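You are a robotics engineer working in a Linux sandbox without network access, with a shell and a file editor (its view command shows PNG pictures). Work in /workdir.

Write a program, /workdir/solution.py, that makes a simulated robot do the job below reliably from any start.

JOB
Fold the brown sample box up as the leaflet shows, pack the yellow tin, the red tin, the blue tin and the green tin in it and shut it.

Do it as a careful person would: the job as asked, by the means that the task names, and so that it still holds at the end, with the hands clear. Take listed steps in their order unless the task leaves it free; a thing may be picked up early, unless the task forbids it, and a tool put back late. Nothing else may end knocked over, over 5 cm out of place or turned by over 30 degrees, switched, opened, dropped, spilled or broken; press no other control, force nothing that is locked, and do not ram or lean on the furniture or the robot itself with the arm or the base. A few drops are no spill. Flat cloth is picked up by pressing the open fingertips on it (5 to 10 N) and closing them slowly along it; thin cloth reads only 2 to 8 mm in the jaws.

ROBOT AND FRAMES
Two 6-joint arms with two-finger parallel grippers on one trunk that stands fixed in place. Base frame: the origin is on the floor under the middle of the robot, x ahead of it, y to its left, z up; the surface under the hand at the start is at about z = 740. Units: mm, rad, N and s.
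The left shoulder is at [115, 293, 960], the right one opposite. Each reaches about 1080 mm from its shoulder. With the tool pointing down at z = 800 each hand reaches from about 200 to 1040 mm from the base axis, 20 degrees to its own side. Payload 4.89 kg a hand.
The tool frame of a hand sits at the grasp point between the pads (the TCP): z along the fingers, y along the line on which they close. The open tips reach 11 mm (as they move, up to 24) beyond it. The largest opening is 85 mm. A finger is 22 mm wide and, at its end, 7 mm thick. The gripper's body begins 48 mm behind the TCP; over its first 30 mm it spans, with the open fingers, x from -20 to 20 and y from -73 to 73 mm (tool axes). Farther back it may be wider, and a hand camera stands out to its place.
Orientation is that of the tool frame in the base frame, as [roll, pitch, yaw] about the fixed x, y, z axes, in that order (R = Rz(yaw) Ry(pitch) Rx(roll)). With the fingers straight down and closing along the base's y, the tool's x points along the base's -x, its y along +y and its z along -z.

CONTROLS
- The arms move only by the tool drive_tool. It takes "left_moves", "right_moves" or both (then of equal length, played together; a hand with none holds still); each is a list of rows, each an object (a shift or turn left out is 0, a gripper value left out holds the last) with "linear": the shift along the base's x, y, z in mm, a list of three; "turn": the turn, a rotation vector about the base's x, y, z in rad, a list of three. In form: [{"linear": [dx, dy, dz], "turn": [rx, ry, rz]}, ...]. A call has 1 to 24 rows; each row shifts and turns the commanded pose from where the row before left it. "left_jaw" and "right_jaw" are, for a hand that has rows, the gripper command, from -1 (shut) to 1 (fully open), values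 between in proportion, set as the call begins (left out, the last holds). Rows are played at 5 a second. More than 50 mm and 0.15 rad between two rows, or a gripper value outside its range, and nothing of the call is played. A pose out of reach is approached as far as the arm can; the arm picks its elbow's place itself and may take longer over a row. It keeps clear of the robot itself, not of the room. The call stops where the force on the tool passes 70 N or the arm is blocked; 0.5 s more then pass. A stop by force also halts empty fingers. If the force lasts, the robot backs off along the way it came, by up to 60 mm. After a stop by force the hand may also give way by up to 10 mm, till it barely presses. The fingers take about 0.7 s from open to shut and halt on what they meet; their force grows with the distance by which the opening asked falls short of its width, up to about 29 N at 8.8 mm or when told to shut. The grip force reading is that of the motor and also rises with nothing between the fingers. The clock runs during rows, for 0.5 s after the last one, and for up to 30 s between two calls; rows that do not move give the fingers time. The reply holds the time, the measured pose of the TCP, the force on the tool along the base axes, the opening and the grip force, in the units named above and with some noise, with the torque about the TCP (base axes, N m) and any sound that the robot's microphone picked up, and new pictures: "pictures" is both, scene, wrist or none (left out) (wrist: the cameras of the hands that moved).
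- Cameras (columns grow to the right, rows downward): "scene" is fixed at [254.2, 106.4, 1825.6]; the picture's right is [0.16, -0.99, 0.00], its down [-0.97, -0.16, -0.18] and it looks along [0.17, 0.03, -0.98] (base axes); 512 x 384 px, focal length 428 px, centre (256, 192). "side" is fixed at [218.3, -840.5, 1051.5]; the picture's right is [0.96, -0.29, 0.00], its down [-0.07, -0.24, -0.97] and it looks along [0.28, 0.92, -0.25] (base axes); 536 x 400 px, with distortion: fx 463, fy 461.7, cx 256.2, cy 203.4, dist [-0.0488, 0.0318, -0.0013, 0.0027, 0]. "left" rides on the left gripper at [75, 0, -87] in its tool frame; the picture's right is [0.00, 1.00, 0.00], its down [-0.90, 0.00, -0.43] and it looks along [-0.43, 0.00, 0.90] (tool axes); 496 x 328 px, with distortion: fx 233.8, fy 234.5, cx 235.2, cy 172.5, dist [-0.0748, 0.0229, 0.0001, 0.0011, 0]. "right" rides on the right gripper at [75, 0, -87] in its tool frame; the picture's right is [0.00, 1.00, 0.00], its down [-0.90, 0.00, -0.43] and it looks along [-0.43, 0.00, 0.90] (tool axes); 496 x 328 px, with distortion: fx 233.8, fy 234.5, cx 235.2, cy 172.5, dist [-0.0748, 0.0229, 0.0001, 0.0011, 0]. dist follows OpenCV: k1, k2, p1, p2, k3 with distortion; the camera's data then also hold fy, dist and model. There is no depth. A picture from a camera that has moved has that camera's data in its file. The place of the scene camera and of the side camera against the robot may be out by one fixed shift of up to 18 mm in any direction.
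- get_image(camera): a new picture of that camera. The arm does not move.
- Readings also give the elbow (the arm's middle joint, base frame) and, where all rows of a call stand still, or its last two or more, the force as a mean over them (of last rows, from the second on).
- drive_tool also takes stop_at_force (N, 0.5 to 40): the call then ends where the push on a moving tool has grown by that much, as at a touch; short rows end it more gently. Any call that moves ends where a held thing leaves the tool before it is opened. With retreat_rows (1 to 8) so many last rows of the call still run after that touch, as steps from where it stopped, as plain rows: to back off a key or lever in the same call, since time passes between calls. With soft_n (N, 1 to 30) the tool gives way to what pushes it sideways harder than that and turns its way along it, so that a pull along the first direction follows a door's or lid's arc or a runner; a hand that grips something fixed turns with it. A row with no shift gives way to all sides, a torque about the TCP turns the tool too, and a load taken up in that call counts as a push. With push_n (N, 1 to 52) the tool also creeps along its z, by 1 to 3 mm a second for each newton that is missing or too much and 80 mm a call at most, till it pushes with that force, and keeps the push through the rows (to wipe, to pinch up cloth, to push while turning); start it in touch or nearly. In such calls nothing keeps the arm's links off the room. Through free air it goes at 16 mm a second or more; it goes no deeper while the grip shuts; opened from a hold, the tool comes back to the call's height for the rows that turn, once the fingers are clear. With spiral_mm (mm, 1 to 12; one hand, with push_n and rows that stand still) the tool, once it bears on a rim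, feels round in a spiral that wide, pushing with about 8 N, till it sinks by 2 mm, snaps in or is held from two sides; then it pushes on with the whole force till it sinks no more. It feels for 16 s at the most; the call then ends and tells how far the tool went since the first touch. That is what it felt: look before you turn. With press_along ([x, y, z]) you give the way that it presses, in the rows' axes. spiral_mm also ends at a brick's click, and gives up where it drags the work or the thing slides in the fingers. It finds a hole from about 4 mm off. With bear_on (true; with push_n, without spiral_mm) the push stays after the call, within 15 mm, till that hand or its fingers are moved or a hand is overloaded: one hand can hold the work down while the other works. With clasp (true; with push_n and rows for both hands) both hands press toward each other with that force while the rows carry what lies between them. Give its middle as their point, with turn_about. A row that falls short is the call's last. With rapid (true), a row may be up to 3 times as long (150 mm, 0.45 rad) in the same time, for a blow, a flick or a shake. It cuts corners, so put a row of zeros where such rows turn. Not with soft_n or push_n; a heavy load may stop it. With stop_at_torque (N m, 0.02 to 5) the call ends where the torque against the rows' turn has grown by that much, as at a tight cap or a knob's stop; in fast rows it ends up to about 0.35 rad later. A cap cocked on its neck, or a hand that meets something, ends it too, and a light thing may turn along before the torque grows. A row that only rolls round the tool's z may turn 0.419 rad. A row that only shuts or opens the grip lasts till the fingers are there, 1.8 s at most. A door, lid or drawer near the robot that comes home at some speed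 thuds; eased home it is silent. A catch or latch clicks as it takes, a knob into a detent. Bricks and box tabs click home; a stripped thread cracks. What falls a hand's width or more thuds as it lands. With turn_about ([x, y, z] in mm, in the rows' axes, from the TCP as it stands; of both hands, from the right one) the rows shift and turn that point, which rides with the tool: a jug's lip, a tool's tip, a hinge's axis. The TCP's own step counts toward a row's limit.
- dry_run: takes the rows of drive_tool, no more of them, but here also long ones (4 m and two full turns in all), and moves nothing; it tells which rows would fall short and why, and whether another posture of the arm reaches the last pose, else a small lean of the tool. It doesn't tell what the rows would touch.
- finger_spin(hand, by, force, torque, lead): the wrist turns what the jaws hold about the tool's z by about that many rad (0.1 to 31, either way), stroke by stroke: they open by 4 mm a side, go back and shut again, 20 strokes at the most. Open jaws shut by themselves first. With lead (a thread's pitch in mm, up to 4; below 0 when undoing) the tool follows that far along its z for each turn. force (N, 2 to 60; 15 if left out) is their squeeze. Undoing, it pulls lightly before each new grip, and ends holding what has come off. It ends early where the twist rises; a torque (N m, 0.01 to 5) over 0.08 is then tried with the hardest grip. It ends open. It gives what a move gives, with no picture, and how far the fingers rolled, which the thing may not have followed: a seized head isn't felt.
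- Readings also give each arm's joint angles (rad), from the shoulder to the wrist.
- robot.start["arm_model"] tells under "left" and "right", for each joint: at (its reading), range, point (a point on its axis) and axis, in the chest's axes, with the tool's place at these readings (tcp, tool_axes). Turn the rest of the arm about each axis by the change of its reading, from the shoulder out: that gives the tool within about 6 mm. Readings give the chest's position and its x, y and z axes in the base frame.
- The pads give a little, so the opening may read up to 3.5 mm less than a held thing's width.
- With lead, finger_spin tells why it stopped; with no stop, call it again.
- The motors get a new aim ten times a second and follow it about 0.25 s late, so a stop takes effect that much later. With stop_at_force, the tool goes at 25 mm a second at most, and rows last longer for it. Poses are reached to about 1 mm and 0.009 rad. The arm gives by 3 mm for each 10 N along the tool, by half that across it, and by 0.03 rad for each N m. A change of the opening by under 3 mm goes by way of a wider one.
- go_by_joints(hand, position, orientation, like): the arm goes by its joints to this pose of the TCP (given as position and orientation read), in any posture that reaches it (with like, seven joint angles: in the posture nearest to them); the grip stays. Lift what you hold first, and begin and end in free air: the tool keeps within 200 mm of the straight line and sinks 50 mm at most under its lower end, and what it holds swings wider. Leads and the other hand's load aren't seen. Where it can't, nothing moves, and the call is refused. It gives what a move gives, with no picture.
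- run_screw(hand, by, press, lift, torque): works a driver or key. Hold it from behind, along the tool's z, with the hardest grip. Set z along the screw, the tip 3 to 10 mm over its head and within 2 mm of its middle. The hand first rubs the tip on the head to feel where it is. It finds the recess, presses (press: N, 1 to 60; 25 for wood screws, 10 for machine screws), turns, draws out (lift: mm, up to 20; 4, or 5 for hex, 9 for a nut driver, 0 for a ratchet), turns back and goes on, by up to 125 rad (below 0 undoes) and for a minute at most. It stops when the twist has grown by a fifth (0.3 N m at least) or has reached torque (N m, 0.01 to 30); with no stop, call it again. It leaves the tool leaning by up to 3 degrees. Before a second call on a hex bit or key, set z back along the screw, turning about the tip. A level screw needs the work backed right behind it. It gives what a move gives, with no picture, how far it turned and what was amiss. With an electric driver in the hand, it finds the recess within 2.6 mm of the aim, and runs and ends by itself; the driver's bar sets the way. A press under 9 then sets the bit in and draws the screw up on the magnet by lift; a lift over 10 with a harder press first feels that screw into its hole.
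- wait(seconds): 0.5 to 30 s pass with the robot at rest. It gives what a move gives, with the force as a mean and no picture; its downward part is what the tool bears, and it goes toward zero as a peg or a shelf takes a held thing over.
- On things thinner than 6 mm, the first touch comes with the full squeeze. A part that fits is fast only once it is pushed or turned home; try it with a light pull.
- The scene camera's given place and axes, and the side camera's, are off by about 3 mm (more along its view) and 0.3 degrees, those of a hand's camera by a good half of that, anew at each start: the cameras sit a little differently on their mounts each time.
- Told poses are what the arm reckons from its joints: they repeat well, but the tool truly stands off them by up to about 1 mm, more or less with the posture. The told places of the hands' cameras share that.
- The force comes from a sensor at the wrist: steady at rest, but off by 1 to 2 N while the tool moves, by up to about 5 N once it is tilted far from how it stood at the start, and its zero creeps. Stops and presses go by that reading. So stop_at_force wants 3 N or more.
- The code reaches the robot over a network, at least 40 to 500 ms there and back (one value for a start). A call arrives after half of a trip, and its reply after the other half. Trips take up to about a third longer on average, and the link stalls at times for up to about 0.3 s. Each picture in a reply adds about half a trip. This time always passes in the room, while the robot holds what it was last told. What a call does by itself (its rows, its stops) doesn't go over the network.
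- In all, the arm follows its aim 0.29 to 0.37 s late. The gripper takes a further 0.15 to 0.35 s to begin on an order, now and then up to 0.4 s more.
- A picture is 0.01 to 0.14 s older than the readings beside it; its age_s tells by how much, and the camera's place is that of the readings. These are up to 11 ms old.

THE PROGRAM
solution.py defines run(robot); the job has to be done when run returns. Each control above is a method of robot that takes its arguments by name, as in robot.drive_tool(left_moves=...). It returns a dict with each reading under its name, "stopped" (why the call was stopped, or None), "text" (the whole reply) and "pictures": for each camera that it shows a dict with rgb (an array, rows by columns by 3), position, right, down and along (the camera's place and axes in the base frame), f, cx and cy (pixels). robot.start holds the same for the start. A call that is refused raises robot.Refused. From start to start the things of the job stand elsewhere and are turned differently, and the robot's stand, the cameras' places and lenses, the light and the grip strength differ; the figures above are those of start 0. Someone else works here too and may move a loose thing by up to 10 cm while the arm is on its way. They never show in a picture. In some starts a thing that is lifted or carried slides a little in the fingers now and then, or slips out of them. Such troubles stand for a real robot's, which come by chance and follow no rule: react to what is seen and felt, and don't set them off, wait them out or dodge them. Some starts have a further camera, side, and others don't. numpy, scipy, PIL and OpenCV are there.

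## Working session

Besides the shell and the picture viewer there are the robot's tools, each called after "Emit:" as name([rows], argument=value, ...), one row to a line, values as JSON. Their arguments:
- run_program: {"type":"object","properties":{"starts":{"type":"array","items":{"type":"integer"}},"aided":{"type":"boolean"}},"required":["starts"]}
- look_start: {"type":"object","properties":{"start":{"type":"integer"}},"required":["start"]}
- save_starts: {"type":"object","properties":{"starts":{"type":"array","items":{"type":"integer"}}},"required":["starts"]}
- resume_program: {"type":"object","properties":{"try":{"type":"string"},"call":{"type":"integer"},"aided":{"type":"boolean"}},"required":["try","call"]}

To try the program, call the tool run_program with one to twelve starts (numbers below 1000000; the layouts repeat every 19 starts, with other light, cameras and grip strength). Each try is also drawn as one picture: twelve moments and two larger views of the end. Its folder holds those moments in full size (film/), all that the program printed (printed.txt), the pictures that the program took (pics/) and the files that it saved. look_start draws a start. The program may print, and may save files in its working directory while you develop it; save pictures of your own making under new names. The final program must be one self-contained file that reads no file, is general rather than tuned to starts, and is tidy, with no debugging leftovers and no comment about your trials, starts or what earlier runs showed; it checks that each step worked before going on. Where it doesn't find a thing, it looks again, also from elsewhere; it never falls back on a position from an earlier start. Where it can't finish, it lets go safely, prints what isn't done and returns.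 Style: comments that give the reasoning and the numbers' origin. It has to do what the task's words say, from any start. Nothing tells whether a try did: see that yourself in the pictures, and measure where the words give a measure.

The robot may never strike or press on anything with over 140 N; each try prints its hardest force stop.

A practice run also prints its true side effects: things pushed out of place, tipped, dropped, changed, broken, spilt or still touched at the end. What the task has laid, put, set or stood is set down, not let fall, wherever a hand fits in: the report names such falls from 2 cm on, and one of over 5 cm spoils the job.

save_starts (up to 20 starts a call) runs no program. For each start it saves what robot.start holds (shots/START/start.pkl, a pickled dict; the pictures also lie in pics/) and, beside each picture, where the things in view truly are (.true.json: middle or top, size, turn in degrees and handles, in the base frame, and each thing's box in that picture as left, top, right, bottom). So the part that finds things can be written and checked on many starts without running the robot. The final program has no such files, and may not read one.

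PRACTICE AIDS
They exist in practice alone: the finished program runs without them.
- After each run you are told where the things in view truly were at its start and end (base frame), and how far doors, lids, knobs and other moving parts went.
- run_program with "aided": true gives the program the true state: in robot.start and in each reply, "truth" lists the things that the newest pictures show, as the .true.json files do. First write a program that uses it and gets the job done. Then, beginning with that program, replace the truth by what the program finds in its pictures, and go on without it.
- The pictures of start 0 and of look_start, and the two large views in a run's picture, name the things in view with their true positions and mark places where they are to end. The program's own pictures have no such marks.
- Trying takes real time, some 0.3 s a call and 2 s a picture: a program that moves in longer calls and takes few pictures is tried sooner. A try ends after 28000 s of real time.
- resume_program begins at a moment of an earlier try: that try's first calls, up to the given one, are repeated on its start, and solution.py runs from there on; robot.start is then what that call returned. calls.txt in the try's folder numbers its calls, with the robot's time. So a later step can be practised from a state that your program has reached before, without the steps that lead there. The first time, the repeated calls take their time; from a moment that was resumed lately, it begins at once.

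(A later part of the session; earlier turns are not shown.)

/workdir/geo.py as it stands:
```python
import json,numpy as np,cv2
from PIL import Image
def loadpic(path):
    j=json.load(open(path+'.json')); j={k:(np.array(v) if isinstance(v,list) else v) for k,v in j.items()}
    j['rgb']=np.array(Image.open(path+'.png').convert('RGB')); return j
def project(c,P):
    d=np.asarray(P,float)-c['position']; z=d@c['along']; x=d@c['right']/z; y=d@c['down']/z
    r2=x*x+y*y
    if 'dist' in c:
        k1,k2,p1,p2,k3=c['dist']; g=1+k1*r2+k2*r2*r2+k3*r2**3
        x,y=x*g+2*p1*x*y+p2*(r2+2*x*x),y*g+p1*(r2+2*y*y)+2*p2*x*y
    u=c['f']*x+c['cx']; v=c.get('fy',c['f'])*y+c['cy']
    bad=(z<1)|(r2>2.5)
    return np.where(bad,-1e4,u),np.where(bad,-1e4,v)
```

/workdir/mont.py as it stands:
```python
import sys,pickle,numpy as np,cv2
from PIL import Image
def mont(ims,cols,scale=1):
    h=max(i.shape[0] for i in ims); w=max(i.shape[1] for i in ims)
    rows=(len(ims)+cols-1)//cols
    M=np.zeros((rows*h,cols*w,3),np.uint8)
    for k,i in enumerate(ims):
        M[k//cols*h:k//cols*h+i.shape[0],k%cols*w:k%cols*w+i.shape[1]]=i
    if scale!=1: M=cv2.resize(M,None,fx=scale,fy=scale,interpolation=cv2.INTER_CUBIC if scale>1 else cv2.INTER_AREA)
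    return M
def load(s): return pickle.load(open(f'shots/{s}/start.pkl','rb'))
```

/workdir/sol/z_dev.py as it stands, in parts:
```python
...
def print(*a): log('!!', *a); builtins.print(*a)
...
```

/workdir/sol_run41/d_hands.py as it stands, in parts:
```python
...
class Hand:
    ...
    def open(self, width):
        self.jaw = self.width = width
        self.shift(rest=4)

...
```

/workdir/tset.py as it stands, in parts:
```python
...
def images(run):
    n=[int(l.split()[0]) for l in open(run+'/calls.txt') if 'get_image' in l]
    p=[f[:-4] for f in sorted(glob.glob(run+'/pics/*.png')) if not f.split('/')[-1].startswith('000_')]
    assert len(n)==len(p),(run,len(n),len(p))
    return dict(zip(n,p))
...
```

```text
truly, parts that move: brown sample box left side turns from 90 (shut) to 0 (open) degrees: -0 at the start, -0 to 140.5 on the way, 90.5 at the end; brown sample box left front ear turns from 90 (shut) to 0 (open) degrees: -0 at the start, -12.5 to 161.1 on the way, 89.6 at the end; brown sample box left back ear turns from 90 (shut) to 0 (open) degrees: 0 at the start, -12.5 to 158.1 on the way, 89.4 at the end; brown sample box left lid wing turns from 90 (shut) to 0 (open) degrees: 0 at the start, 0 to 172 on the way, 97.8 at the end; brown sample box front wall turns from 90 (shut) to 0 (open) degrees: -0 at the start, -0.1 to 90.9 on the way, 89.4 at the end; brown sample box back wall turns from 90 (shut) to 0 (open) degrees: -0 at the start, -0.9 to 90.6 on the way, 87.3 at the end; brown sample box wall top turns from 90 (shut) to 0 (open) degrees: -0 at the start, -0 to 98.4 on the way, 88 at the end; brown sample box lid flap turns from 90 (shut) to 0 (open) degrees: 0 at the start, 0 to 114.9 on the way, 87.9 at the end
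The box is folded, packed and shut.

start 203: the program ran to its end; ended at 876 s after 391 calls; force stops 0; side effects: none; picture: runs/043_start203/film.png
truly, at the start (base frame, mm): brown sample box middle [496.0, -197.0, 741.0], turned -164.0 degrees; yellow tin middle [410.0, 172.0, 754.0], turned -139.0 degrees; brown sample box inside top [496.0, -199.0, 743.0], turned -164.0 degrees; red tin middle [478.0, 152.0, 754.0], turned -125.0 degrees; blue tin middle [531.0, 105.0, 754.0], turned -111.0 degrees; green tin middle [599.0, 85.0, 754.0], turned -97.0 degrees; brown sample box back wall middle [522.0, -287.0, 741.0], turned to -0.0 degrees (shut 90.0, open 0.0); brown sample box lid middle [547.0, -371.0, 741.0], turned to -0.0 degrees (shut 90.0, open 0.0); brown sample box right back ear middle [416.0, -317.0, 741.0], turned to 0.0 degrees (shut 90.0, open 0.0); brown sample box left back ear middle [628.0, -255.0, 741.0], turned to 0.0 degrees (shut 90.0, open 0.0); brown sample box right lid wing middle [452.0, -402.0, 741.0], turned to 0.0 degrees (shut 90.0, open 0.0); sample tray middle [505.0, 129.0, 744.0], turned -119.0 degrees; brown sample box left lid wing middle [644.0, -345.0, 741.0], turned to 0.0 degrees (shut 90.0, open 0.0); brown sample box right side middle [390.0, -228.0, 741.0], turned to 0.0 degrees (shut 90.0, open 0.0); brown sample box left side middle [602.0, -166.0, 741.0], turned to 0.0 degrees (shut 90.0, open 0.0); brown sample box lid flap middle [571.0, -451.0, 741.0], turned to 0.0 degrees (shut 90.0, open 0.0)
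truly, at the end (base frame, mm): brown sample box middle [488.0, -143.0, 741.0], turned -174.0 degrees; yellow tin middle [523.0, -169.0, 753.0], turned 172.0 degrees; brown sample box inside top [488.0, -145.0, 743.0], turned -174.0 degrees; red tin middle [457.0, -174.0, 753.0], turned -176.0 degrees; blue tin middle [518.0, -116.0, 753.0], turned -162.0 degrees; green tin middle [452.0, -123.0, 753.0], turned -147.0 degrees; sample tray middle [505.0, 129.0, 744.0], turned -119.0 degrees; brown sample box wall top middle [481.0, -77.0, 790.0], turned to 88.2 degrees (shut 90.0, open 0.0); brown sample box right back ear middle [435.0, -215.0, 766.0], turned to 89.4 degrees (shut 90.0, open 0.0); brown sample box back wall middle [495.0, -213.0, 766.0], turned to 87.3 degrees (shut 90.0, open 0.0); brown sample box front wall middle [481.0, -74.0, 766.0], turned to 89.4 degrees (shut 90.0, open 0.0); brown sample box inner wall middle [481.0, -81.0, 766.0], turned to 90.9 degrees (shut 90.0, open 0.0); brown sample box left front ear middle [538.0, -71.0, 765.0], turned to 89.6 degrees (shut 90.0, open 0.0); brown sample box lid flap middle [482.0, -86.0, 773.0], turned to 88.0 degrees (shut 90.0, open 0.0); brown sample box right front ear middle [424.0, -83.0, 766.0], turned to 89.6 degrees (shut 90.0, open 0.0); brown sample box left back ear middle [554.0, -202.0, 765.0], turned to 89.4 degrees (shut 90.0, open 0.0)
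truly, parts that move: brown sample box back wall turns from 90 (shut) to 0 (open) degrees: -0 at the start, -0.7 to 90.5 on the way, 87.3 at the end; brown sample box lid turns from 90 (shut) to 0 (open) degrees: -0 at the start, -0.4 to 91.4 on the way, 91.4 at the end; brown sample box right back ear turns from 90 (shut) to 0 (open) degrees: 0 at the start, -10.4 to 158.9 on the way, 89.4 at the end; brown sample box left back ear turns from 90 (shut) to 0 (open) degrees: 0 at the start, -13.9 to 158.4 on the way, 89.4 at the end; brown sample box right lid wing turns from 90 (shut) to 0 (open) degrees: 0 at the start, 0 to 172 on the way, 97 at the end; brown sample box left lid wing turns from 90 (shut) to 0 (open) degrees: 0 at the start, 0 to 172 on the way, 97.3 at the end; brown sample box right side turns from 90 (shut) to 0 (open) degrees: 0 at the start, 0 to 139.5 on the way, 89.1 at the end; brown sample box left side turns from 90 (shut) to 0 (open) degrees: 0 at the start, 0 to 141.2 on the way, 90 at the end
The box is folded, packed and shut.

start 204: the program ran to its end; ended at 894 s after 385 calls; force stops 0; side effects: none; picture: runs/043_start204/film.png
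truly, at the start (base frame, mm): brown sample box middle [391.0, -167.0, 741.0], turned 159.0 degrees; yellow tin middle [462.0, 201.0, 754.0], turned 73.0 degrees; brown sample box inside top [391.0, -168.0, 743.0], turned 159.0 degrees; red tin middle [394.0, 182.0, 754.0], turned 87.0 degrees; blue tin middle [324.0, 194.0, 754.0], turned 101.0 degrees; green tin middle [256.0, 175.0, 754.0], turned 115.0 degrees; sample box leaflet middle [703.0, -215.0, 873.0], turned -92.0 degrees; brown sample box left front ear middle [528.0, -117.0, 741.0], turned to -0.0 degrees (shut 90.0, open 0.0); brown sample box left side middle [495.0, -206.0, 741.0], turned to 0.0 degrees (shut 90.0, open 0.0); brown sample box front wall middle [425.0, -79.0, 741.0], turned to -0.0 degrees (shut 90.0, open 0.0); brown sample box wall top middle [434.0, -54.0, 741.0], turned to -0.0 degrees (shut 90.0, open 0.0); brown sample box left back ear middle [462.0, -293.0, 741.0], turned to 0.0 degrees (shut 90.0, open 0.0); brown sample box inner wall middle [444.0, -29.0, 741.0], turned to 0.0 degrees (shut 90.0, open 0.0); brown sample box back wall middle [358.0, -254.0, 741.0], turned to -0.0 degrees (shut 90.0, open 0.0); brown sample box right front ear middle [322.0, -39.0, 741.0], turned to -0.0 degrees (shut 90.0, open 0.0); brown sample box left lid wing middle [420.0, -374.0, 741.0], turned to 0.0 degrees (shut 90.0, open 0.0)
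truly, at the end (base frame, mm): brown sample box middle [406.0, -65.0, 741.0], turned -174.0 degrees; yellow tin middle [443.0, -89.0, 753.0], turned 17.0 degrees; brown sample box inside top [407.0, -67.0, 743.0], turned -174.0 degrees; red tin middle [377.0, -95.0, 753.0], turned 37.0 degrees; blue tin middle [437.0, -39.0, 753.0], turned 56.0 degrees; green tin middle [373.0, -46.0, 753.0], turned 82.0 degrees; sample tray middle [359.0, 188.0, 744.0], turned 93.0 degrees; brown sample box left front ear middle [457.0, 6.0, 765.0], turned to 89.6 degrees (shut 90.0, open 0.0); checked towel middle [676.0, 143.0, 760.0], its own corners [[719.0, 24.0, 741.0], [768.0, 79.0, 741.0], [569.0, 241.0, 743.0], [687.0, 135.0, 785.0]], 22% lying open; brown sample box wall top middle [400.0, 0.0, 790.0], turned to 88.2 degrees (shut 90.0, open 0.0); brown sample box back wall middle [413.0, -135.0, 766.0], turned to 87.4 degrees (shut 90.0, open 0.0); brown sample box left back ear middle [472.0, -125.0, 765.0], turned to 89.9 degrees (shut 90.0, open 0.0); brown sample box front wall middle [400.0, 4.0, 766.0], turned to 89.4 degrees (shut 90.0, open 0.0); sample box leaflet middle [704.0, -215.0, 873.0], turned -92.0 degrees; brown sample box inner wall middle [400.0, -4.0, 766.0], turned to 90.9 degrees (shut 90.0, open 0.0); brown sample box lid flap middle [401.0, -8.0, 772.0], turned to 87.8 degrees (shut 90.0, open 0.0)
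truly, parts that move: brown sample box left front ear turns from 90 (shut) to 0 (open) degrees: -0 at the start, -14 to 160.6 on the way, 89.6 at the end; brown sample box left side turns from 90 (shut) to 0 (open) degrees: 0 at the start, 0 to 141.2 on the way, 90.5 at the end; brown sample box front wall turns from 90 (shut) to 0 (open) degrees: -0 at the start, -0.1 to 90.7 on the way, 89.4 at the end; brown sample box wall top turns from 90 (shut) to 0 (open) degrees: -0 at the start, -0 to 98.3 on the way, 88.2 at the end; brown sample box left back ear turns from 90 (shut) to 0 (open) degrees: 0 at the start, -14 to 158.7 on the way, 89.9 at the end; brown sample box inner wall turns from 90 (shut) to 0 (open) degrees: 0 at the start, 0 to 107.7 on the way, 90.9 at the end; brown sample box back wall turns from 90 (shut) to 0 (open) degrees: -0 at the start, -0.7 to 90.8 on the way, 87.4 at the end; brown sample box right front ear turns from 90 (shut) to 0 (open) degrees: -0 at the start, -11.4 to 160.3 on the way, 89.6 at the end
The box is folded, packed and shut.

start 205: the program ran to its end; ended at 814 s after 386 calls; force stops 0; side effects: none; picture: runs/043_start205/film.png
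truly, at the start (base frame, mm): brown sample box middle [391.0, -80.0, 741.0], turned -151.0 degrees; yellow tin middle [251.0, 251.0, 754.0], turned -109.0 degrees; brown sample box inside top [392.0, -82.0, 743.0], turned -151.0 degrees; red tin middle [319.0, 269.0, 754.0], turned -95.0 degrees; blue tin middle [389.0, 254.0, 754.0], turned -81.0 degrees; green tin middle [457.0, 271.0, 754.0], turned -67.0 degrees; checked towel middle [676.0, 243.0, 760.0], its own corners [[719.0, 124.0, 741.0], [768.0, 179.0, 741.0], [569.0, 341.0, 743.0], [687.0, 235.0, 785.0]], 22% lying open; sample box leaflet middle [761.0, -119.0, 873.0], turned -102.0 degrees; brown sample box left side middle [488.0, -27.0, 741.0], turned to 0.0 degrees (shut 90.0, open 0.0); brown sample box left back ear middle [533.0, -109.0, 741.0], turned to 0.0 degrees (shut 90.0, open 0.0); sample tray middle [354.0, 261.0, 744.0], turned -89.0 degrees; brown sample box left front ear middle [443.0, 56.0, 741.0], turned to -0.0 degrees (shut 90.0, open 0.0); brown sample box left lid wing middle [567.0, -194.0, 741.0], turned to 0.0 degrees (shut 90.0, open 0.0); brown sample box back wall middle [436.0, -162.0, 741.0], turned to -0.0 degrees (shut 90.0, open 0.0); brown sample box front wall middle [347.0, 2.0, 741.0], turned to -0.0 degrees (shut 90.0, open 0.0); brown sample box lid middle [478.0, -240.0, 741.0], turned to -0.0 degrees (shut 90.0, open 0.0)
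truly, at the end (base frame, mm): brown sample box middle [410.0, -63.0, 741.0], turned -176.0 degrees; yellow tin middle [446.0, -88.0, 753.0], turned -154.0 degrees; brown sample box inside top [410.0, -64.0, 743.0], turned -176.0 degrees; red tin middle [381.0, -92.0, 753.0], turned -151.0 degrees; blue tin middle [442.0, -35.0, 753.0], turned -141.0 degrees; green tin middle [376.0, -41.0, 753.0], turned -132.0 degrees; sample tray middle [354.0, 261.0, 744.0], turned -89.0 degrees; yellow t-shirt middle [661.0, -480.0, 775.0], its own corners (two of the hem, then the upper outer ends) [[742.0, -485.0, 742.0], [666.0, -503.0, 741.0], [645.0, -382.0, 741.0], [722.0, -553.0, 743.0]], the middle of its top edge [569.0, -427.0, 742.0], 17% lying open; checked towel middle [676.0, 243.0, 760.0], its own corners [[719.0, 124.0, 741.0], [768.0, 179.0, 741.0], [569.0, 341.0, 743.0], [687.0, 235.0, 785.0]], 22% lying open; brown sample box wall top middle [405.0, 3.0, 790.0], turned to 88.5 degrees (shut 90.0, open 0.0); brown sample box back wall middle [415.0, -133.0, 766.0], turned to 87.3 degrees (shut 90.0, open 0.0); brown sample box left front ear middle [462.0, 7.0, 765.0], turned to 89.6 degrees (shut 90.0, open 0.0); brown sample box left back ear middle [474.0, -124.0, 765.0], turned to 89.4 degrees (shut 90.0, open 0.0); brown sample box front wall middle [405.0, 7.0, 766.0], turned to 89.4 degrees (shut 90.0, open 0.0); brown sample box inner wall middle [405.0, -1.0, 766.0], turned to 90.6 degrees (shut 90.0, open 0.0); brown sample box lid flap middle [406.0, -5.0, 773.0], turned to 88.1 degrees (shut 90.0, open 0.0)
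truly, parts that move: brown sample box left side turns from 90 (shut) to 0 (open) degrees: 0 at the start, 0 to 139.5 on the way, 90.2 at the end; brown sample box left back ear turns from 90 (shut) to 0 (open) degrees: 0 at the start, -10.3 to 158.4 on the way, 89.4 at the end; brown sample box left front ear turns from 90 (shut) to 0 (open) degrees: -0 at the start, -10.3 to 160.8 on the way, 89.6 at the end; brown sample box left lid wing turns from 90 (shut) to 0 (open) degrees: 0 at the start, 0 to 172 on the way, 96.9 at the end; brown sample box back wall turns from 90 (shut) to 0 (open) degrees: -0 at the start, -0.9 to 90.6 on the way, 87.3 at the end; brown sample box front wall turns from 90 (shut) to 0 (open) degrees: -0 at the start, -0.1 to 90.6 on the way, 89.4 at the end; brown sample box lid turns from 90 (shut) to 0 (open) degrees: -0 at the start, -0.3 to 91.3 on the way, 91.3 at the end; brown sample box lid flap turns from 90 (shut) to 0 (open) degrees: 0 at the start, 0 to 110.7 on the way, 88.1 at the end
The box is folded, packed and shut.

start 206: the program ran to its end; ended at 855 s after 393 calls; force stops 0; side effects: none; picture: runs/043_start206/film.png
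truly, at the start (base frame, mm): brown sample box middle [518.0, -197.0, 741.0], turned -157.0 degrees; yellow tin middle [445.0, 164.0, 754.0], turned -133.0 degrees; brown sample box inside top [519.0, -199.0, 743.0], turned -157.0 degrees; red tin middle [515.0, 152.0, 754.0], turned -119.0 degrees; blue tin middle [572.0, 111.0, 754.0], turned -105.0 degrees; green tin middle [642.0, 99.0, 754.0], turned -91.0 degrees; brown sample box left back ear middle [656.0, -240.0, 741.0], turned to 0.0 degrees (shut 90.0, open 0.0); brown sample box back wall middle [554.0, -283.0, 741.0], turned to -0.0 degrees (shut 90.0, open 0.0); brown sample box left lid wing middle [681.0, -328.0, 741.0], turned to 0.0 degrees (shut 90.0, open 0.0); brown sample box lid middle [588.0, -364.0, 741.0], turned to 0.0 degrees (shut 90.0, open 0.0); brown sample box left side middle [620.0, -154.0, 741.0], turned to 0.0 degrees (shut 90.0, open 0.0); sample box leaflet middle [861.0, -268.0, 873.0], turned -100.0 degrees; brown sample box lid flap middle [620.0, -441.0, 741.0], turned to 0.0 degrees (shut 90.0, open 0.0); brown sample box right back ear middle [452.0, -325.0, 741.0], turned to 0.0 degrees (shut 90.0, open 0.0); sample tray middle [544.0, 131.0, 744.0], turned -113.0 degrees; brown sample box right lid wing middle [497.0, -406.0, 741.0], turned to 0.0 degrees (shut 90.0, open 0.0)
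truly, at the end (base frame, mm): brown sample box middle [532.0, -116.0, 741.0], turned -173.0 degrees; yellow tin middle [566.0, -141.0, 753.0], turned 178.0 degrees; brown sample box inside top [532.0, -118.0, 743.0], turned -173.0 degrees; red tin middle [501.0, -149.0, 753.0], turned -172.0 degrees; blue tin middle [560.0, -90.0, 753.0], turned -157.0 degrees; green tin middle [496.0, -99.0, 753.0], turned -146.0 degrees; sample tray middle [544.0, 131.0, 744.0], turned -113.0 degrees; brown sample box right back ear middle [480.0, -189.0, 766.0], turned to 89.4 degrees (shut 90.0, open 0.0); brown sample box wall top middle [524.0, -51.0, 790.0], turned to 86.4 degrees (shut 90.0, open 0.0); brown sample box back wall middle [540.0, -186.0, 766.0], turned to 87.3 degrees (shut 90.0, open 0.0); brown sample box front wall middle [524.0, -47.0, 766.0], turned to 89.4 degrees (shut 90.0, open 0.0); brown sample box right front ear middle [467.0, -57.0, 766.0], turned to 89.6 degrees (shut 90.0, open 0.0); brown sample box inner wall middle [525.0, -55.0, 766.0], turned to 92.7 degrees (shut 90.0, open 0.0); brown sample box lid flap middle [525.0, -59.0, 773.0], turned to 88.1 degrees (shut 90.0, open 0.0); brown sample box left front ear middle [581.0, -44.0, 765.0], turned to 89.6 degrees (shut 90.0, open 0.0); brown sample box left back ear middle [598.0, -175.0, 765.0], turned to 89.4 degrees (shut 90.0, open 0.0)
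truly, parts that move: brown sample box left back ear turns from 90 (shut) to 0 (open) degrees: 0 at the start, -13.1 to 158.3 on the way, 89.4 at the end; brown sample box back wall turns from 90 (shut) to 0 (open) degrees: -0 at the start, -0.7 to 90.5 on the way, 87.3 at the end; brown sample box left lid wing turns from 90 (shut) to 0 (open) degrees: 0 at the start, 0 to 172 on the way, 96.8 at the end; brown sample box lid turns from 90 (shut) to 0 (open) degrees: 0 at the start, -0.6 to 91.3 on the way, 91.3 at the end; brown sample box left side turns from 90 (shut) to 0 (open) degrees: 0 at the start, 0 to 140.8 on the way, 90.4 at the end; brown sample box lid flap turns from 90 (shut) to 0 (open) degrees: 0 at the start, 0 to 112.2 on the way, 88.1 at the end; brown sample box right back ear turns from 90 (shut) to 0 (open) degrees: 0 at the start, -6.8 to 158.6 on the way, 89.4 at the end; brown sample box right lid wing turns from 90 (shut) to 0 (open) degrees: 0 at the start, 0 to 172 on the way, 96.5 at the end
The box is folded, packed and shut.

start 207: the program ran to its end; ended at 836 s after 392 calls; force stops 0; side effects: none; picture: runs/043_start207/film.png
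truly, at the start (base frame, mm): brown sample box middle [489.0, -264.0, 741.0], turned 164.0 degrees; yellow tin middle [610.0, 207.0, 754.0], turned 66.0 degrees; brown sample box inside top [488.0, -266.0, 743.0], turned 164.0 degrees; red tin middle [540.0, 195.0, 754.0], turned 80.0 degrees; blue tin middle [472.0, 215.0, 754.0], turned 94.0 degrees; green tin middle [402.0, 204.0, 754.0], turned 108.0 degrees; brown sample box left side middle [595.0, -295.0, 741.0], turned to -0.0 degrees (shut 90.0, open 0.0); brown sample box back wall middle [463.0, -354.0, 741.0], turned to -0.0 degrees (shut 90.0, open 0.0); brown sample box left back ear middle [569.0, -384.0, 741.0], turned to 0.0 degrees (shut 90.0, open 0.0); brown sample box front wall middle [515.0, -174.0, 741.0], turned to -0.0 degrees (shut 90.0, open 0.0); brown sample box left front ear middle [621.0, -204.0, 741.0], turned to -0.0 degrees (shut 90.0, open 0.0); brown sample box wall top middle [523.0, -148.0, 741.0], turned to -0.0 degrees (shut 90.0, open 0.0); brown sample box inner wall middle [530.0, -122.0, 741.0], turned to -0.0 degrees (shut 90.0, open 0.0); brown sample box right side middle [382.0, -233.0, 741.0], turned to 0.0 degrees (shut 90.0, open 0.0); brown sample box lid middle [438.0, -438.0, 741.0], turned to -0.0 degrees (shut 90.0, open 0.0); brown sample box left lid wing middle [533.0, -469.0, 741.0], turned to 0.0 degrees (shut 90.0, open 0.0)
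truly, at the end (base frame, mm): brown sample box middle [527.0, -113.0, 741.0], turned -174.0 degrees; yellow tin middle [563.0, -138.0, 753.0], turned 4.0 degrees; brown sample box inside top [527.0, -115.0, 743.0], turned -174.0 degrees; red tin middle [498.0, -145.0, 753.0], turned 22.0 degrees; blue tin middle [558.0, -86.0, 753.0], turned 36.0 degrees; green tin middle [491.0, -93.0, 753.0], turned 57.0 degrees; sample tray middle [506.0, 205.0, 744.0], turned 86.0 degrees; brown sample box right back ear middle [475.0, -185.0, 766.0], turned to 89.4 degrees (shut 90.0, open 0.0); brown sample box wall top middle [520.0, -47.0, 790.0], turned to 88.0 degrees (shut 90.0, open 0.0); brown sample box back wall middle [535.0, -183.0, 766.0], turned to 87.3 degrees (shut 90.0, open 0.0); brown sample box front wall middle [520.0, -44.0, 766.0], turned to 89.4 degrees (shut 90.0, open 0.0); brown sample box right front ear middle [463.0, -54.0, 766.0], turned to 89.6 degrees (shut 90.0, open 0.0); brown sample box inner wall middle [520.0, -51.0, 766.0], turned to 91.1 degrees (shut 90.0, open 0.0); brown sample box lid flap middle [521.0, -56.0, 771.0], turned to 87.5 degrees (shut 90.0, open 0.0); brown sample box left front ear middle [577.0, -41.0, 766.0], turned to 89.6 degrees (shut 90.0, open 0.0); brown sample box left back ear middle [593.0, -172.0, 766.0], turned to 89.4 degrees (shut 90.0, open 0.0)
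truly, parts that move: brown sample box left side turns from 90 (shut) to 0 (open) degrees: -0 at the start, -0 to 140.8 on the way, 89.5 at the end; brown sample box back wall turns from 90 (shut) to 0 (open) degrees: -0 at the start, -0.6 to 90.7 on the way, 87.3 at the end; brown sample box left back ear turns from 90 (shut) to 0 (open) degrees: 0 at the start, -13.1 to 158.2 on the way, 89.4 at the end; brown sample box front wall turns from 90 (shut) to 0 (open) degrees: -0 at the start, -0.1 to 90.5 on the way, 89.4 at the end; brown sample box left front ear turns from 90 (shut) to 0 (open) degrees: -0 at the start, -13.1 to 160.9 on the way, 89.6 at the end; brown sample box wall top turns from 90 (shut) to 0 (open) degrees: -0 at the start, -0 to 97.7 on the way, 88 at the end; brown sample box inner wall turns from 90 (shut) to 0 (open) degrees: -0 at the start, -0 to 108.9 on the way, 91.1 at the end; brown sample box right side turns from 90 (shut) to 0 (open) degrees: 0 at the start, 0 to 139.3 on the way, 89.1 at the end
The box is folded, packed and shut.

start 208: the program ran to its end; ended at 926 s after 391 calls; force stops 0; side effects: none; picture: runs/043_start208/film.png
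truly, at the start (base frame, mm): brown sample box middle [437.0, -200.0, 741.0], turned 177.0 degrees; yellow tin middle [410.0, 114.0, 754.0], turned -115.0 degrees; brown sample box inside top [437.0, -201.0, 743.0], turned 177.0 degrees; red tin middle [480.0, 124.0, 754.0], turned -101.0 degrees; blue tin middle [548.0, 101.0, 754.0], turned -87.0 degrees; green tin middle [618.0, 111.0, 754.0], turned -73.0 degrees; sample box leaflet middle [808.0, -231.0, 873.0], turned -90.0 degrees; sample tray middle [514.0, 113.0, 744.0], turned -95.0 degrees; brown sample box left back ear middle [541.0, -299.0, 741.0], turned to 0.0 degrees (shut 90.0, open 0.0); brown sample box left lid wing middle [525.0, -389.0, 741.0], turned to 0.0 degrees (shut 90.0, open 0.0); brown sample box left side middle [547.0, -206.0, 741.0], turned to 0.0 degrees (shut 90.0, open 0.0); yellow t-shirt middle [761.0, -580.0, 775.0], its own corners (two of the hem, then the upper outer ends) [[842.0, -584.0, 742.0], [766.0, -603.0, 741.0], [745.0, -481.0, 741.0], [822.0, -653.0, 743.0]], the middle of its top edge [670.0, -527.0, 742.0], 17% lying open; brown sample box back wall middle [431.0, -293.0, 741.0], turned to -0.0 degrees (shut 90.0, open 0.0); brown sample box left front ear middle [553.0, -111.0, 741.0], turned to -0.0 degrees (shut 90.0, open 0.0); brown sample box lid middle [426.0, -381.0, 741.0], turned to 0.0 degrees (shut 90.0, open 0.0); checked towel middle [776.0, 143.0, 760.0], its own corners [[819.0, 24.0, 741.0], [868.0, 79.0, 741.0], [669.0, 241.0, 743.0], [787.0, 135.0, 785.0]], 22% lying open
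truly, at the end (base frame, mm): brown sample box middle [475.0, -145.0, 741.0], turned -175.0 degrees; yellow tin middle [510.0, -170.0, 753.0], turned -160.0 degrees; brown sample box inside top [476.0, -147.0, 743.0], turned -175.0 degrees; red tin middle [445.0, -176.0, 753.0], turned -151.0 degrees; blue tin middle [505.0, -120.0, 753.0], turned -139.0 degrees; green tin middle [441.0, -126.0, 753.0], turned -129.0 degrees; sample tray middle [514.0, 113.0, 744.0], turned -95.0 degrees; brown sample box wall top middle [470.0, -79.0, 790.0], turned to 85.6 degrees (shut 90.0, open 0.0); brown sample box back wall middle [482.0, -215.0, 766.0], turned to 87.3 degrees (shut 90.0, open 0.0); brown sample box right back ear middle [422.0, -216.0, 766.0], turned to 89.4 degrees (shut 90.0, open 0.0); brown sample box front wall middle [469.0, -76.0, 766.0], turned to 89.4 degrees (shut 90.0, open 0.0); brown sample box left front ear middle [526.0, -74.0, 765.0], turned to 89.6 degrees (shut 90.0, open 0.0); brown sample box inner wall middle [470.0, -83.0, 766.0], turned to 93.5 degrees (shut 90.0, open 0.0); brown sample box lid flap middle [470.0, -88.0, 773.0], turned to 88.0 degrees (shut 90.0, open 0.0); brown sample box left back ear middle [540.0, -205.0, 765.0], turned to 89.4 degrees (shut 90.0, open 0.0); brown sample box right front ear middle [412.0, -84.0, 766.0], turned to 89.6 degrees (shut 90.0, open 0.0)
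truly, parts that move: brown sample box left back ear turns from 90 (shut) to 0 (open) degrees: 0 at the start, -10.4 to 159.1 on the way, 89.4 at the end; brown sample box left lid wing turns from 90 (shut) to 0 (open) degrees: 0 at the start, 0 to 172 on the way, 97.8 at the end; brown sample box left side turns from 90 (shut) to 0 (open) degrees: 0 at the start, 0 to 139.5 on the way, 90.4 at the end; brown sample box back wall turns from 90 (shut) to 0 (open) degrees: -0 at the start, -1 to 90.6 on the way, 87.3 at the end; brown sample box left front ear turns from 90 (shut) to 0 (open) degrees: -0 at the start, -10.4 to 160.7 on the way, 89.6 at the end; brown sample box lid turns from 90 (shut) to 0 (open) degrees: 0 at the start, -0.6 to 91.4 on the way, 91.4 at the end; brown sample box lid flap turns from 90 (shut) to 0 (open) degrees: 0 at the start, 0 to 111.7 on the way, 88 at the end; brown sample box right lid wing turns from 90 (shut) to 0 (open) degrees: 0 at the start, 0 to 172 on the way, 97.4 at the end
The box is folded, packed and shut.

start 209: the program ran to its end; ended at 838 s after 384 calls; force stops 0; side effects: none; picture: runs/043_start209/film.png
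truly, at the start (base frame, mm): brown sample box middle [468.0, -100.0, 741.0], turned 173.0 degrees; yellow tin middle [343.0, 262.0, 754.0], turned -122.0 degrees; brown sample box inside top [468.0, -101.0, 743.0], turned 173.0 degrees; red tin middle [413.0, 264.0, 754.0], turned -108.0 degrees; blue tin middle [478.0, 234.0, 754.0], turned -94.0 degrees; green tin middle [548.0, 235.0, 754.0], turned -80.0 degrees; brown sample box left side middle [578.0, -113.0, 741.0], turned to 0.0 degrees (shut 90.0, open 0.0); brown sample box left back ear middle [566.0, -205.0, 741.0], turned to 0.0 degrees (shut 90.0, open 0.0); brown sample box left front ear middle [590.0, -19.0, 741.0], turned to -0.0 degrees (shut 90.0, open 0.0); brown sample box back wall middle [457.0, -192.0, 741.0], turned to -0.0 degrees (shut 90.0, open 0.0); brown sample box front wall middle [480.0, -7.0, 741.0], turned to -0.0 degrees (shut 90.0, open 0.0); brown sample box wall top middle [483.0, 20.0, 741.0], turned to -0.0 degrees (shut 90.0, open 0.0); sample box leaflet middle [805.0, -105.0, 873.0], turned -83.0 degrees; brown sample box inner wall middle [487.0, 47.0, 741.0], turned to 0.0 degrees (shut 90.0, open 0.0); brown sample box left lid wing middle [544.0, -295.0, 741.0], turned to 0.0 degrees (shut 90.0, open 0.0); sample tray middle [446.0, 249.0, 744.0], turned -102.0 degrees
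truly, at the end (base frame, mm): brown sample box middle [458.0, -101.0, 741.0], turned -174.0 degrees; yellow tin middle [492.0, -126.0, 753.0], turned -177.0 degrees; brown sample box inside top [458.0, -103.0, 743.0], turned -174.0 degrees; red tin middle [427.0, -134.0, 753.0], turned -167.0 degrees; blue tin middle [486.0, -76.0, 753.0], turned -154.0 degrees; green tin middle [422.0, -84.0, 753.0], turned -143.0 degrees; sample tray middle [446.0, 249.0, 744.0], turned -102.0 degrees; brown sample box wall top middle [451.0, -36.0, 790.0], turned to 86.8 degrees (shut 90.0, open 0.0); brown sample box back wall middle [466.0, -171.0, 766.0], turned to 87.3 degrees (shut 90.0, open 0.0); brown sample box left front ear middle [508.0, -29.0, 765.0], turned to 89.6 degrees (shut 90.0, open 0.0); brown sample box front wall middle [450.0, -32.0, 766.0], turned to 89.4 degrees (shut 90.0, open 0.0); brown sample box right back ear middle [406.0, -173.0, 766.0], turned to 89.4 degrees (shut 90.0, open 0.0); brown sample box inner wall middle [451.0, -39.0, 766.0], turned to 92.3 degrees (shut 90.0, open 0.0); brown sample box lid flap middle [452.0, -44.0, 773.0], turned to 88.1 degrees (shut 90.0, open 0.0); yellow t-shirt middle [711.0, -480.0, 775.0], its own corners (two of the hem, then the upper outer ends) [[792.0, -485.0, 742.0], [716.0, -503.0, 741.0], [695.0, -382.0, 741.0], [772.0, -553.0, 743.0]], the middle of its top edge [619.0, -427.0, 742.0], 17% lying open; brown sample box left back ear middle [525.0, -160.0, 765.0], turned to 89.4 degrees (shut 90.0, open 0.0)
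truly, parts that move: brown sample box left side turns from 90 (shut) to 0 (open) degrees: 0 at the start, 0 to 141.8 on the way, 90.1 at the end; brown sample box left back ear turns from 90 (shut) to 0 (open) degrees: 0 at the start, -15.7 to 158.5 on the way, 89.4 at the end; brown sample box left front ear turns from 90 (shut) to 0 (open) degrees: -0 at the start, -15.8 to 160.3 on the way, 89.6 at the end; brown sample box back wall turns from 90 (shut) to 0 (open) degrees: -0 at the start, -0.7 to 90.7 on the way, 87.3 at the end; brown sample box front wall turns from 90 (shut) to 0 (open) degrees: -0 at the start, -0.1 to 90.7 on the way, 89.4 at the end; brown sample box wall top turns from 90 (shut) to 0 (open) degrees: -0 at the start, -0 to 98.4 on the way, 86.8 at the end; brown sample box inner wall turns from 90 (shut) to 0 (open) degrees: 0 at the start, 0 to 109.9 on the way, 92.3 at the end; brown sample box left lid wing turns from 90 (shut) to 0 (open) degrees: 0 at the start, 0 to 172 on the way, 97.1 at the end
The box is folded, packed and shut.

start 210: the program ran to its end; ended at 816 s after 393 calls; force stops 0; side effects: none; picture: runs/043_start210/film.png
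truly, at the start (base frame, mm): brown sample box middle [547.0, -184.0, 741.0], turned 149.0 degrees; yellow tin middle [631.0, 115.0, 754.0], turned 82.0 degrees; brown sample box inside top [547.0, -185.0, 743.0], turned 149.0 degrees; red tin middle [567.0, 86.0, 754.0], turned 96.0 degrees; blue tin middle [496.0, 87.0, 754.0], turned 110.0 degrees; green tin middle [432.0, 58.0, 754.0], turned 124.0 degrees; sample box leaflet middle [865.0, -209.0, 873.0], turned -94.0 degrees; brown sample box left back ear middle [596.0, -320.0, 741.0], turned to 0.0 degrees (shut 90.0, open 0.0); brown sample box left side middle [643.0, -240.0, 741.0], turned to 0.0 degrees (shut 90.0, open 0.0); sample tray middle [532.0, 87.0, 744.0], turned 102.0 degrees; brown sample box left lid wing middle [540.0, -393.0, 741.0], turned to 0.0 degrees (shut 90.0, open 0.0); brown sample box left front ear middle [691.0, -158.0, 741.0], turned to -0.0 degrees (shut 90.0, open 0.0); brown sample box back wall middle [500.0, -264.0, 741.0], turned to -0.0 degrees (shut 90.0, open 0.0); yellow t-shirt middle [761.0, -580.0, 775.0], its own corners (two of the hem, then the upper outer ends) [[842.0, -584.0, 742.0], [766.0, -603.0, 741.0], [745.0, -481.0, 741.0], [822.0, -653.0, 743.0]], the middle of its top edge [670.0, -527.0, 742.0], 17% lying open; brown sample box lid middle [455.0, -340.0, 741.0], turned to 0.0 degrees (shut 90.0, open 0.0); brown sample box front wall middle [595.0, -103.0, 741.0], turned to -0.0 degrees (shut 90.0, open 0.0)
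truly, at the end (base frame, mm): brown sample box middle [476.0, -142.0, 741.0], turned -174.0 degrees; yellow tin middle [508.0, -167.0, 753.0], turned 25.0 degrees; brown sample box inside top [476.0, -144.0, 743.0], turned -174.0 degrees; red tin middle [444.0, -173.0, 753.0], turned 45.0 degrees; blue tin middle [503.0, -117.0, 753.0], turned 62.0 degrees; green tin middle [439.0, -122.0, 753.0], turned 84.0 degrees; sample tray middle [532.0, 87.0, 744.0], turned 102.0 degrees; brown sample box wall top middle [469.0, -76.0, 790.0], turned to 86.0 degrees (shut 90.0, open 0.0); brown sample box back wall middle [483.0, -212.0, 766.0], turned to 87.3 degrees (shut 90.0, open 0.0); brown sample box right back ear middle [423.0, -214.0, 766.0], turned to 89.4 degrees (shut 90.0, open 0.0); brown sample box front wall middle [469.0, -73.0, 766.0], turned to 89.4 degrees (shut 90.0, open 0.0); brown sample box left front ear middle [526.0, -71.0, 765.0], turned to 89.6 degrees (shut 90.0, open 0.0); brown sample box inner wall middle [470.0, -80.0, 766.0], turned to 93.1 degrees (shut 90.0, open 0.0); brown sample box lid flap middle [470.0, -84.0, 771.0], turned to 87.5 degrees (shut 90.0, open 0.0); brown sample box left back ear middle [541.0, -202.0, 765.0], turned to 89.5 degrees (shut 90.0, open 0.0); brown sample box right front ear middle [412.0, -82.0, 766.0], turned to 89.6 degrees (shut 90.0, open 0.0)
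truly, parts that move: brown sample box left back ear turns from 90 (shut) to 0 (open) degrees: 0 at the start, -12.4 to 158.4 on the way, 89.5 at the end; brown sample box left side turns from 90 (shut) to 0 (open) degrees: 0 at the start, 0 to 140.5 on the way, 90.9 at the end; brown sample box left lid wing turns from 90 (shut) to 0 (open) degrees: 0 at the start, 0 to 172 on the way, 96.9 at the end; brown sample box left front ear turns from 90 (shut) to 0 (open) degrees: -0 at the start, -12.4 to 160.7 on the way, 89.6 at the end; brown sample box back wall turns from 90 (shut) to 0 (open) degrees: -0 at the start, -0.9 to 90.7 on the way, 87.3 at the end; brown sample box lid turns from 90 (shut) to 0 (open) degrees: 0 at the start, -1 to 92.1 on the way, 92.1 at the end; brown sample box front wall turns from 90 (shut) to 0 (open) degrees: -0 at the start, -0.1 to 90.5 on the way, 89.4 at the end; brown sample box lid flap turns from 90 (shut) to 0 (open) degrees: 0 at the start, 0 to 112.1 on the way, 87.5 at the end
The box is folded, packed and shut.

start 211: the program ran to its end; ended at 855 s after 388 calls; force stops 0; side effects: none; picture: runs/043_start211/film.png
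truly, at the start (base frame, mm): brown sample box middle [352.0, -148.0, 741.0], turned -34.0 degrees; yellow tin middle [527.0, 253.0, 754.0], turned 67.0 degrees; brown sample box inside top [353.0, -146.0, 743.0], turned -34.0 degrees; red tin middle [457.0, 240.0, 754.0], turned 81.0 degrees; blue tin middle [389.0, 260.0, 754.0], turned 95.0 degrees; green tin middle [319.0, 248.0, 754.0], turned 109.0 degrees; sample box leaflet middle [690.0, -124.0, 873.0], turned -89.0 degrees; brown sample box right back ear middle [495.0, -133.0, 741.0], turned to 0.0 degrees (shut 90.0, open 0.0); brown sample box right lid wing middle [538.0, -51.0, 741.0], turned to 0.0 degrees (shut 90.0, open 0.0); brown sample box right side middle [443.0, -210.0, 741.0], turned to 0.0 degrees (shut 90.0, open 0.0); brown sample box back wall middle [404.0, -70.0, 741.0], turned to -0.0 degrees (shut 90.0, open 0.0); brown sample box lid middle [453.0, 3.0, 741.0], turned to 0.0 degrees (shut 90.0, open 0.0); brown sample box right front ear middle [390.0, -288.0, 741.0], turned to -0.0 degrees (shut 90.0, open 0.0); sample tray middle [423.0, 250.0, 744.0], turned 87.0 degrees; brown sample box lid flap middle [500.0, 72.0, 741.0], turned to 0.0 degrees (shut 90.0, open 0.0); checked towel middle [676.0, 243.0, 760.0], its own corners [[719.0, 124.0, 741.0], [768.0, 179.0, 741.0], [569.0, 341.0, 743.0], [687.0, 235.0, 785.0]], 22% lying open
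truly, at the end (base frame, mm): brown sample box middle [399.0, -53.0, 741.0], turned -174.0 degrees; yellow tin middle [433.0, -79.0, 753.0], turned 3.0 degrees; brown sample box inside top [399.0, -55.0, 743.0], turned -174.0 degrees; red tin middle [368.0, -86.0, 753.0], turned 21.0 degrees; blue tin middle [428.0, -28.0, 753.0], turned 35.0 degrees; green tin middle [362.0, -34.0, 753.0], turned 58.0 degrees; sample tray middle [423.0, 250.0, 744.0], turned 87.0 degrees; checked towel middle [676.0, 243.0, 760.0], its own corners [[719.0, 124.0, 741.0], [768.0, 179.0, 741.0], [569.0, 341.0, 743.0], [687.0, 235.0, 785.0]], 22% lying open; yellow t-shirt middle [661.0, -480.0, 775.0], its own corners (two of the hem, then the upper outer ends) [[742.0, -485.0, 742.0], [666.0, -503.0, 741.0], [645.0, -382.0, 741.0], [722.0, -553.0, 743.0]], the middle of its top edge [569.0, -427.0, 742.0], 17% lying open; brown sample box left front ear middle [449.0, 18.0, 765.0], turned to 89.6 degrees (shut 90.0, open 0.0); brown sample box back wall middle [406.0, -123.0, 766.0], turned to 87.3 degrees (shut 90.0, open 0.0); brown sample box wall top middle [393.0, 12.0, 790.0], turned to 89.2 degrees (shut 90.0, open 0.0); brown sample box left back ear middle [465.0, -113.0, 765.0], turned to 89.4 degrees (shut 90.0, open 0.0); brown sample box front wall middle [392.0, 16.0, 766.0], turned to 89.4 degrees (shut 90.0, open 0.0); brown sample box inner wall middle [393.0, 9.0, 766.0], turned to 89.9 degrees (shut 90.0, open 0.0); brown sample box lid flap middle [393.0, 4.0, 772.0], turned to 87.7 degrees (shut 90.0, open 0.0)
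truly, parts that move: brown sample box right back ear turns from 90 (shut) to 0 (open) degrees: 0 at the start, -13.7 to 158.8 on the way, 89.4 at the end; brown sample box right lid wing turns from 90 (shut) to 0 (open) degrees: 0 at the start, 0 to 172 on the way, 96.7 at the end; brown sample box right side turns from 90 (shut) to 0 (open) degrees: 0 at the start, 0 to 141.1 on the way, 89.2 at the end; brown sample box back wall turns from 90 (shut) to 0 (open) degrees: -0 at the start, -1.1 to 90.6 on the way, 87.3 at the end; brown sample box lid turns from 90 (shut) to 0 (open) degrees: 0 at the start, -0.3 to 91.8 on the way, 91.8 at the end; brown sample box right front ear turns from 90 (shut) to 0 (open) degrees: -0 at the start, -13.7 to 160.7 on the way, 89.6 at the end; brown sample box lid flap turns from 90 (shut) to 0 (open) degrees: 0 at the start, 0 to 111.1 on the way, 87.7 at the end; brown sample box left lid wing turns from 90 (shut) to 0 (open) degrees: 0 at the start, 0 to 172 on the way, 97.1 at the end
The box is folded, packed and shut.
```

View /workdir/runs/043_start200/film.png

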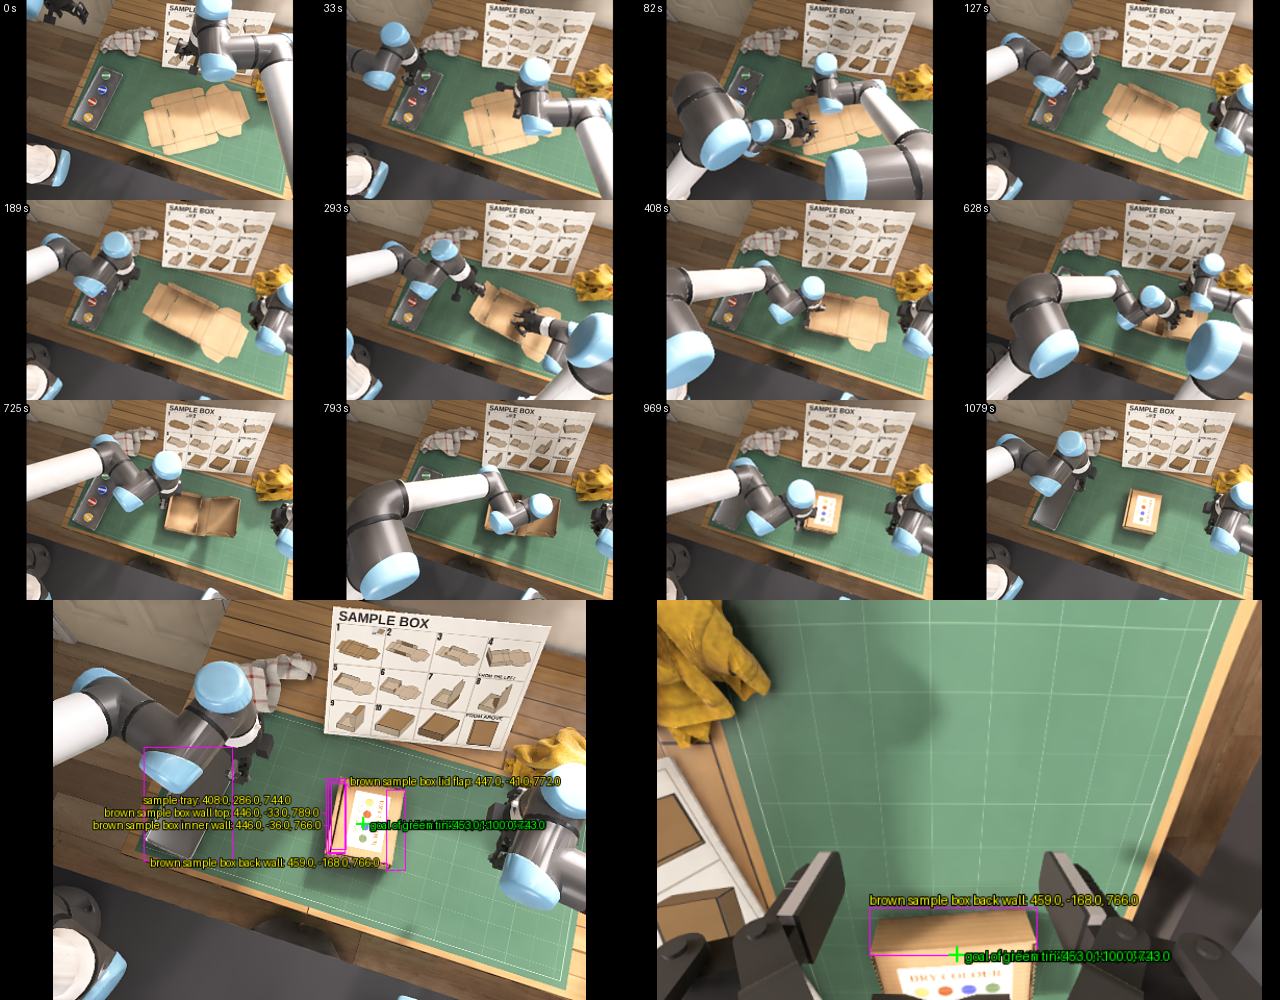

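```bash
cd /workdir; cp -r sol sol_run43; python - <<'E'
from tset import *
from mont import mont,Image,cv2
I=images('runs/043_start200'); ks=sorted(I)[-9:]; print([(k,I[k][-9:]) for k in ks])
ims=[]
for k in ks:
    i=np.array(Image.open(I[k]+'.png').convert('RGB')); cv2.putText(i,f'#{k}',(2,12),0,.5,(255,0,0),1); ims.append(i)
Image.fromarray(mont(ims,3)).save('v/b.png')
E
```

```text
[(371, '/419_left'), (374, '/422_left'), (393, '/442_left'), (399, '/449_left'), (418, '/468_left'), (424, '/475_left'), (442, '/493_left'), (448, '/500_left'), (467, '/519_left')]
```

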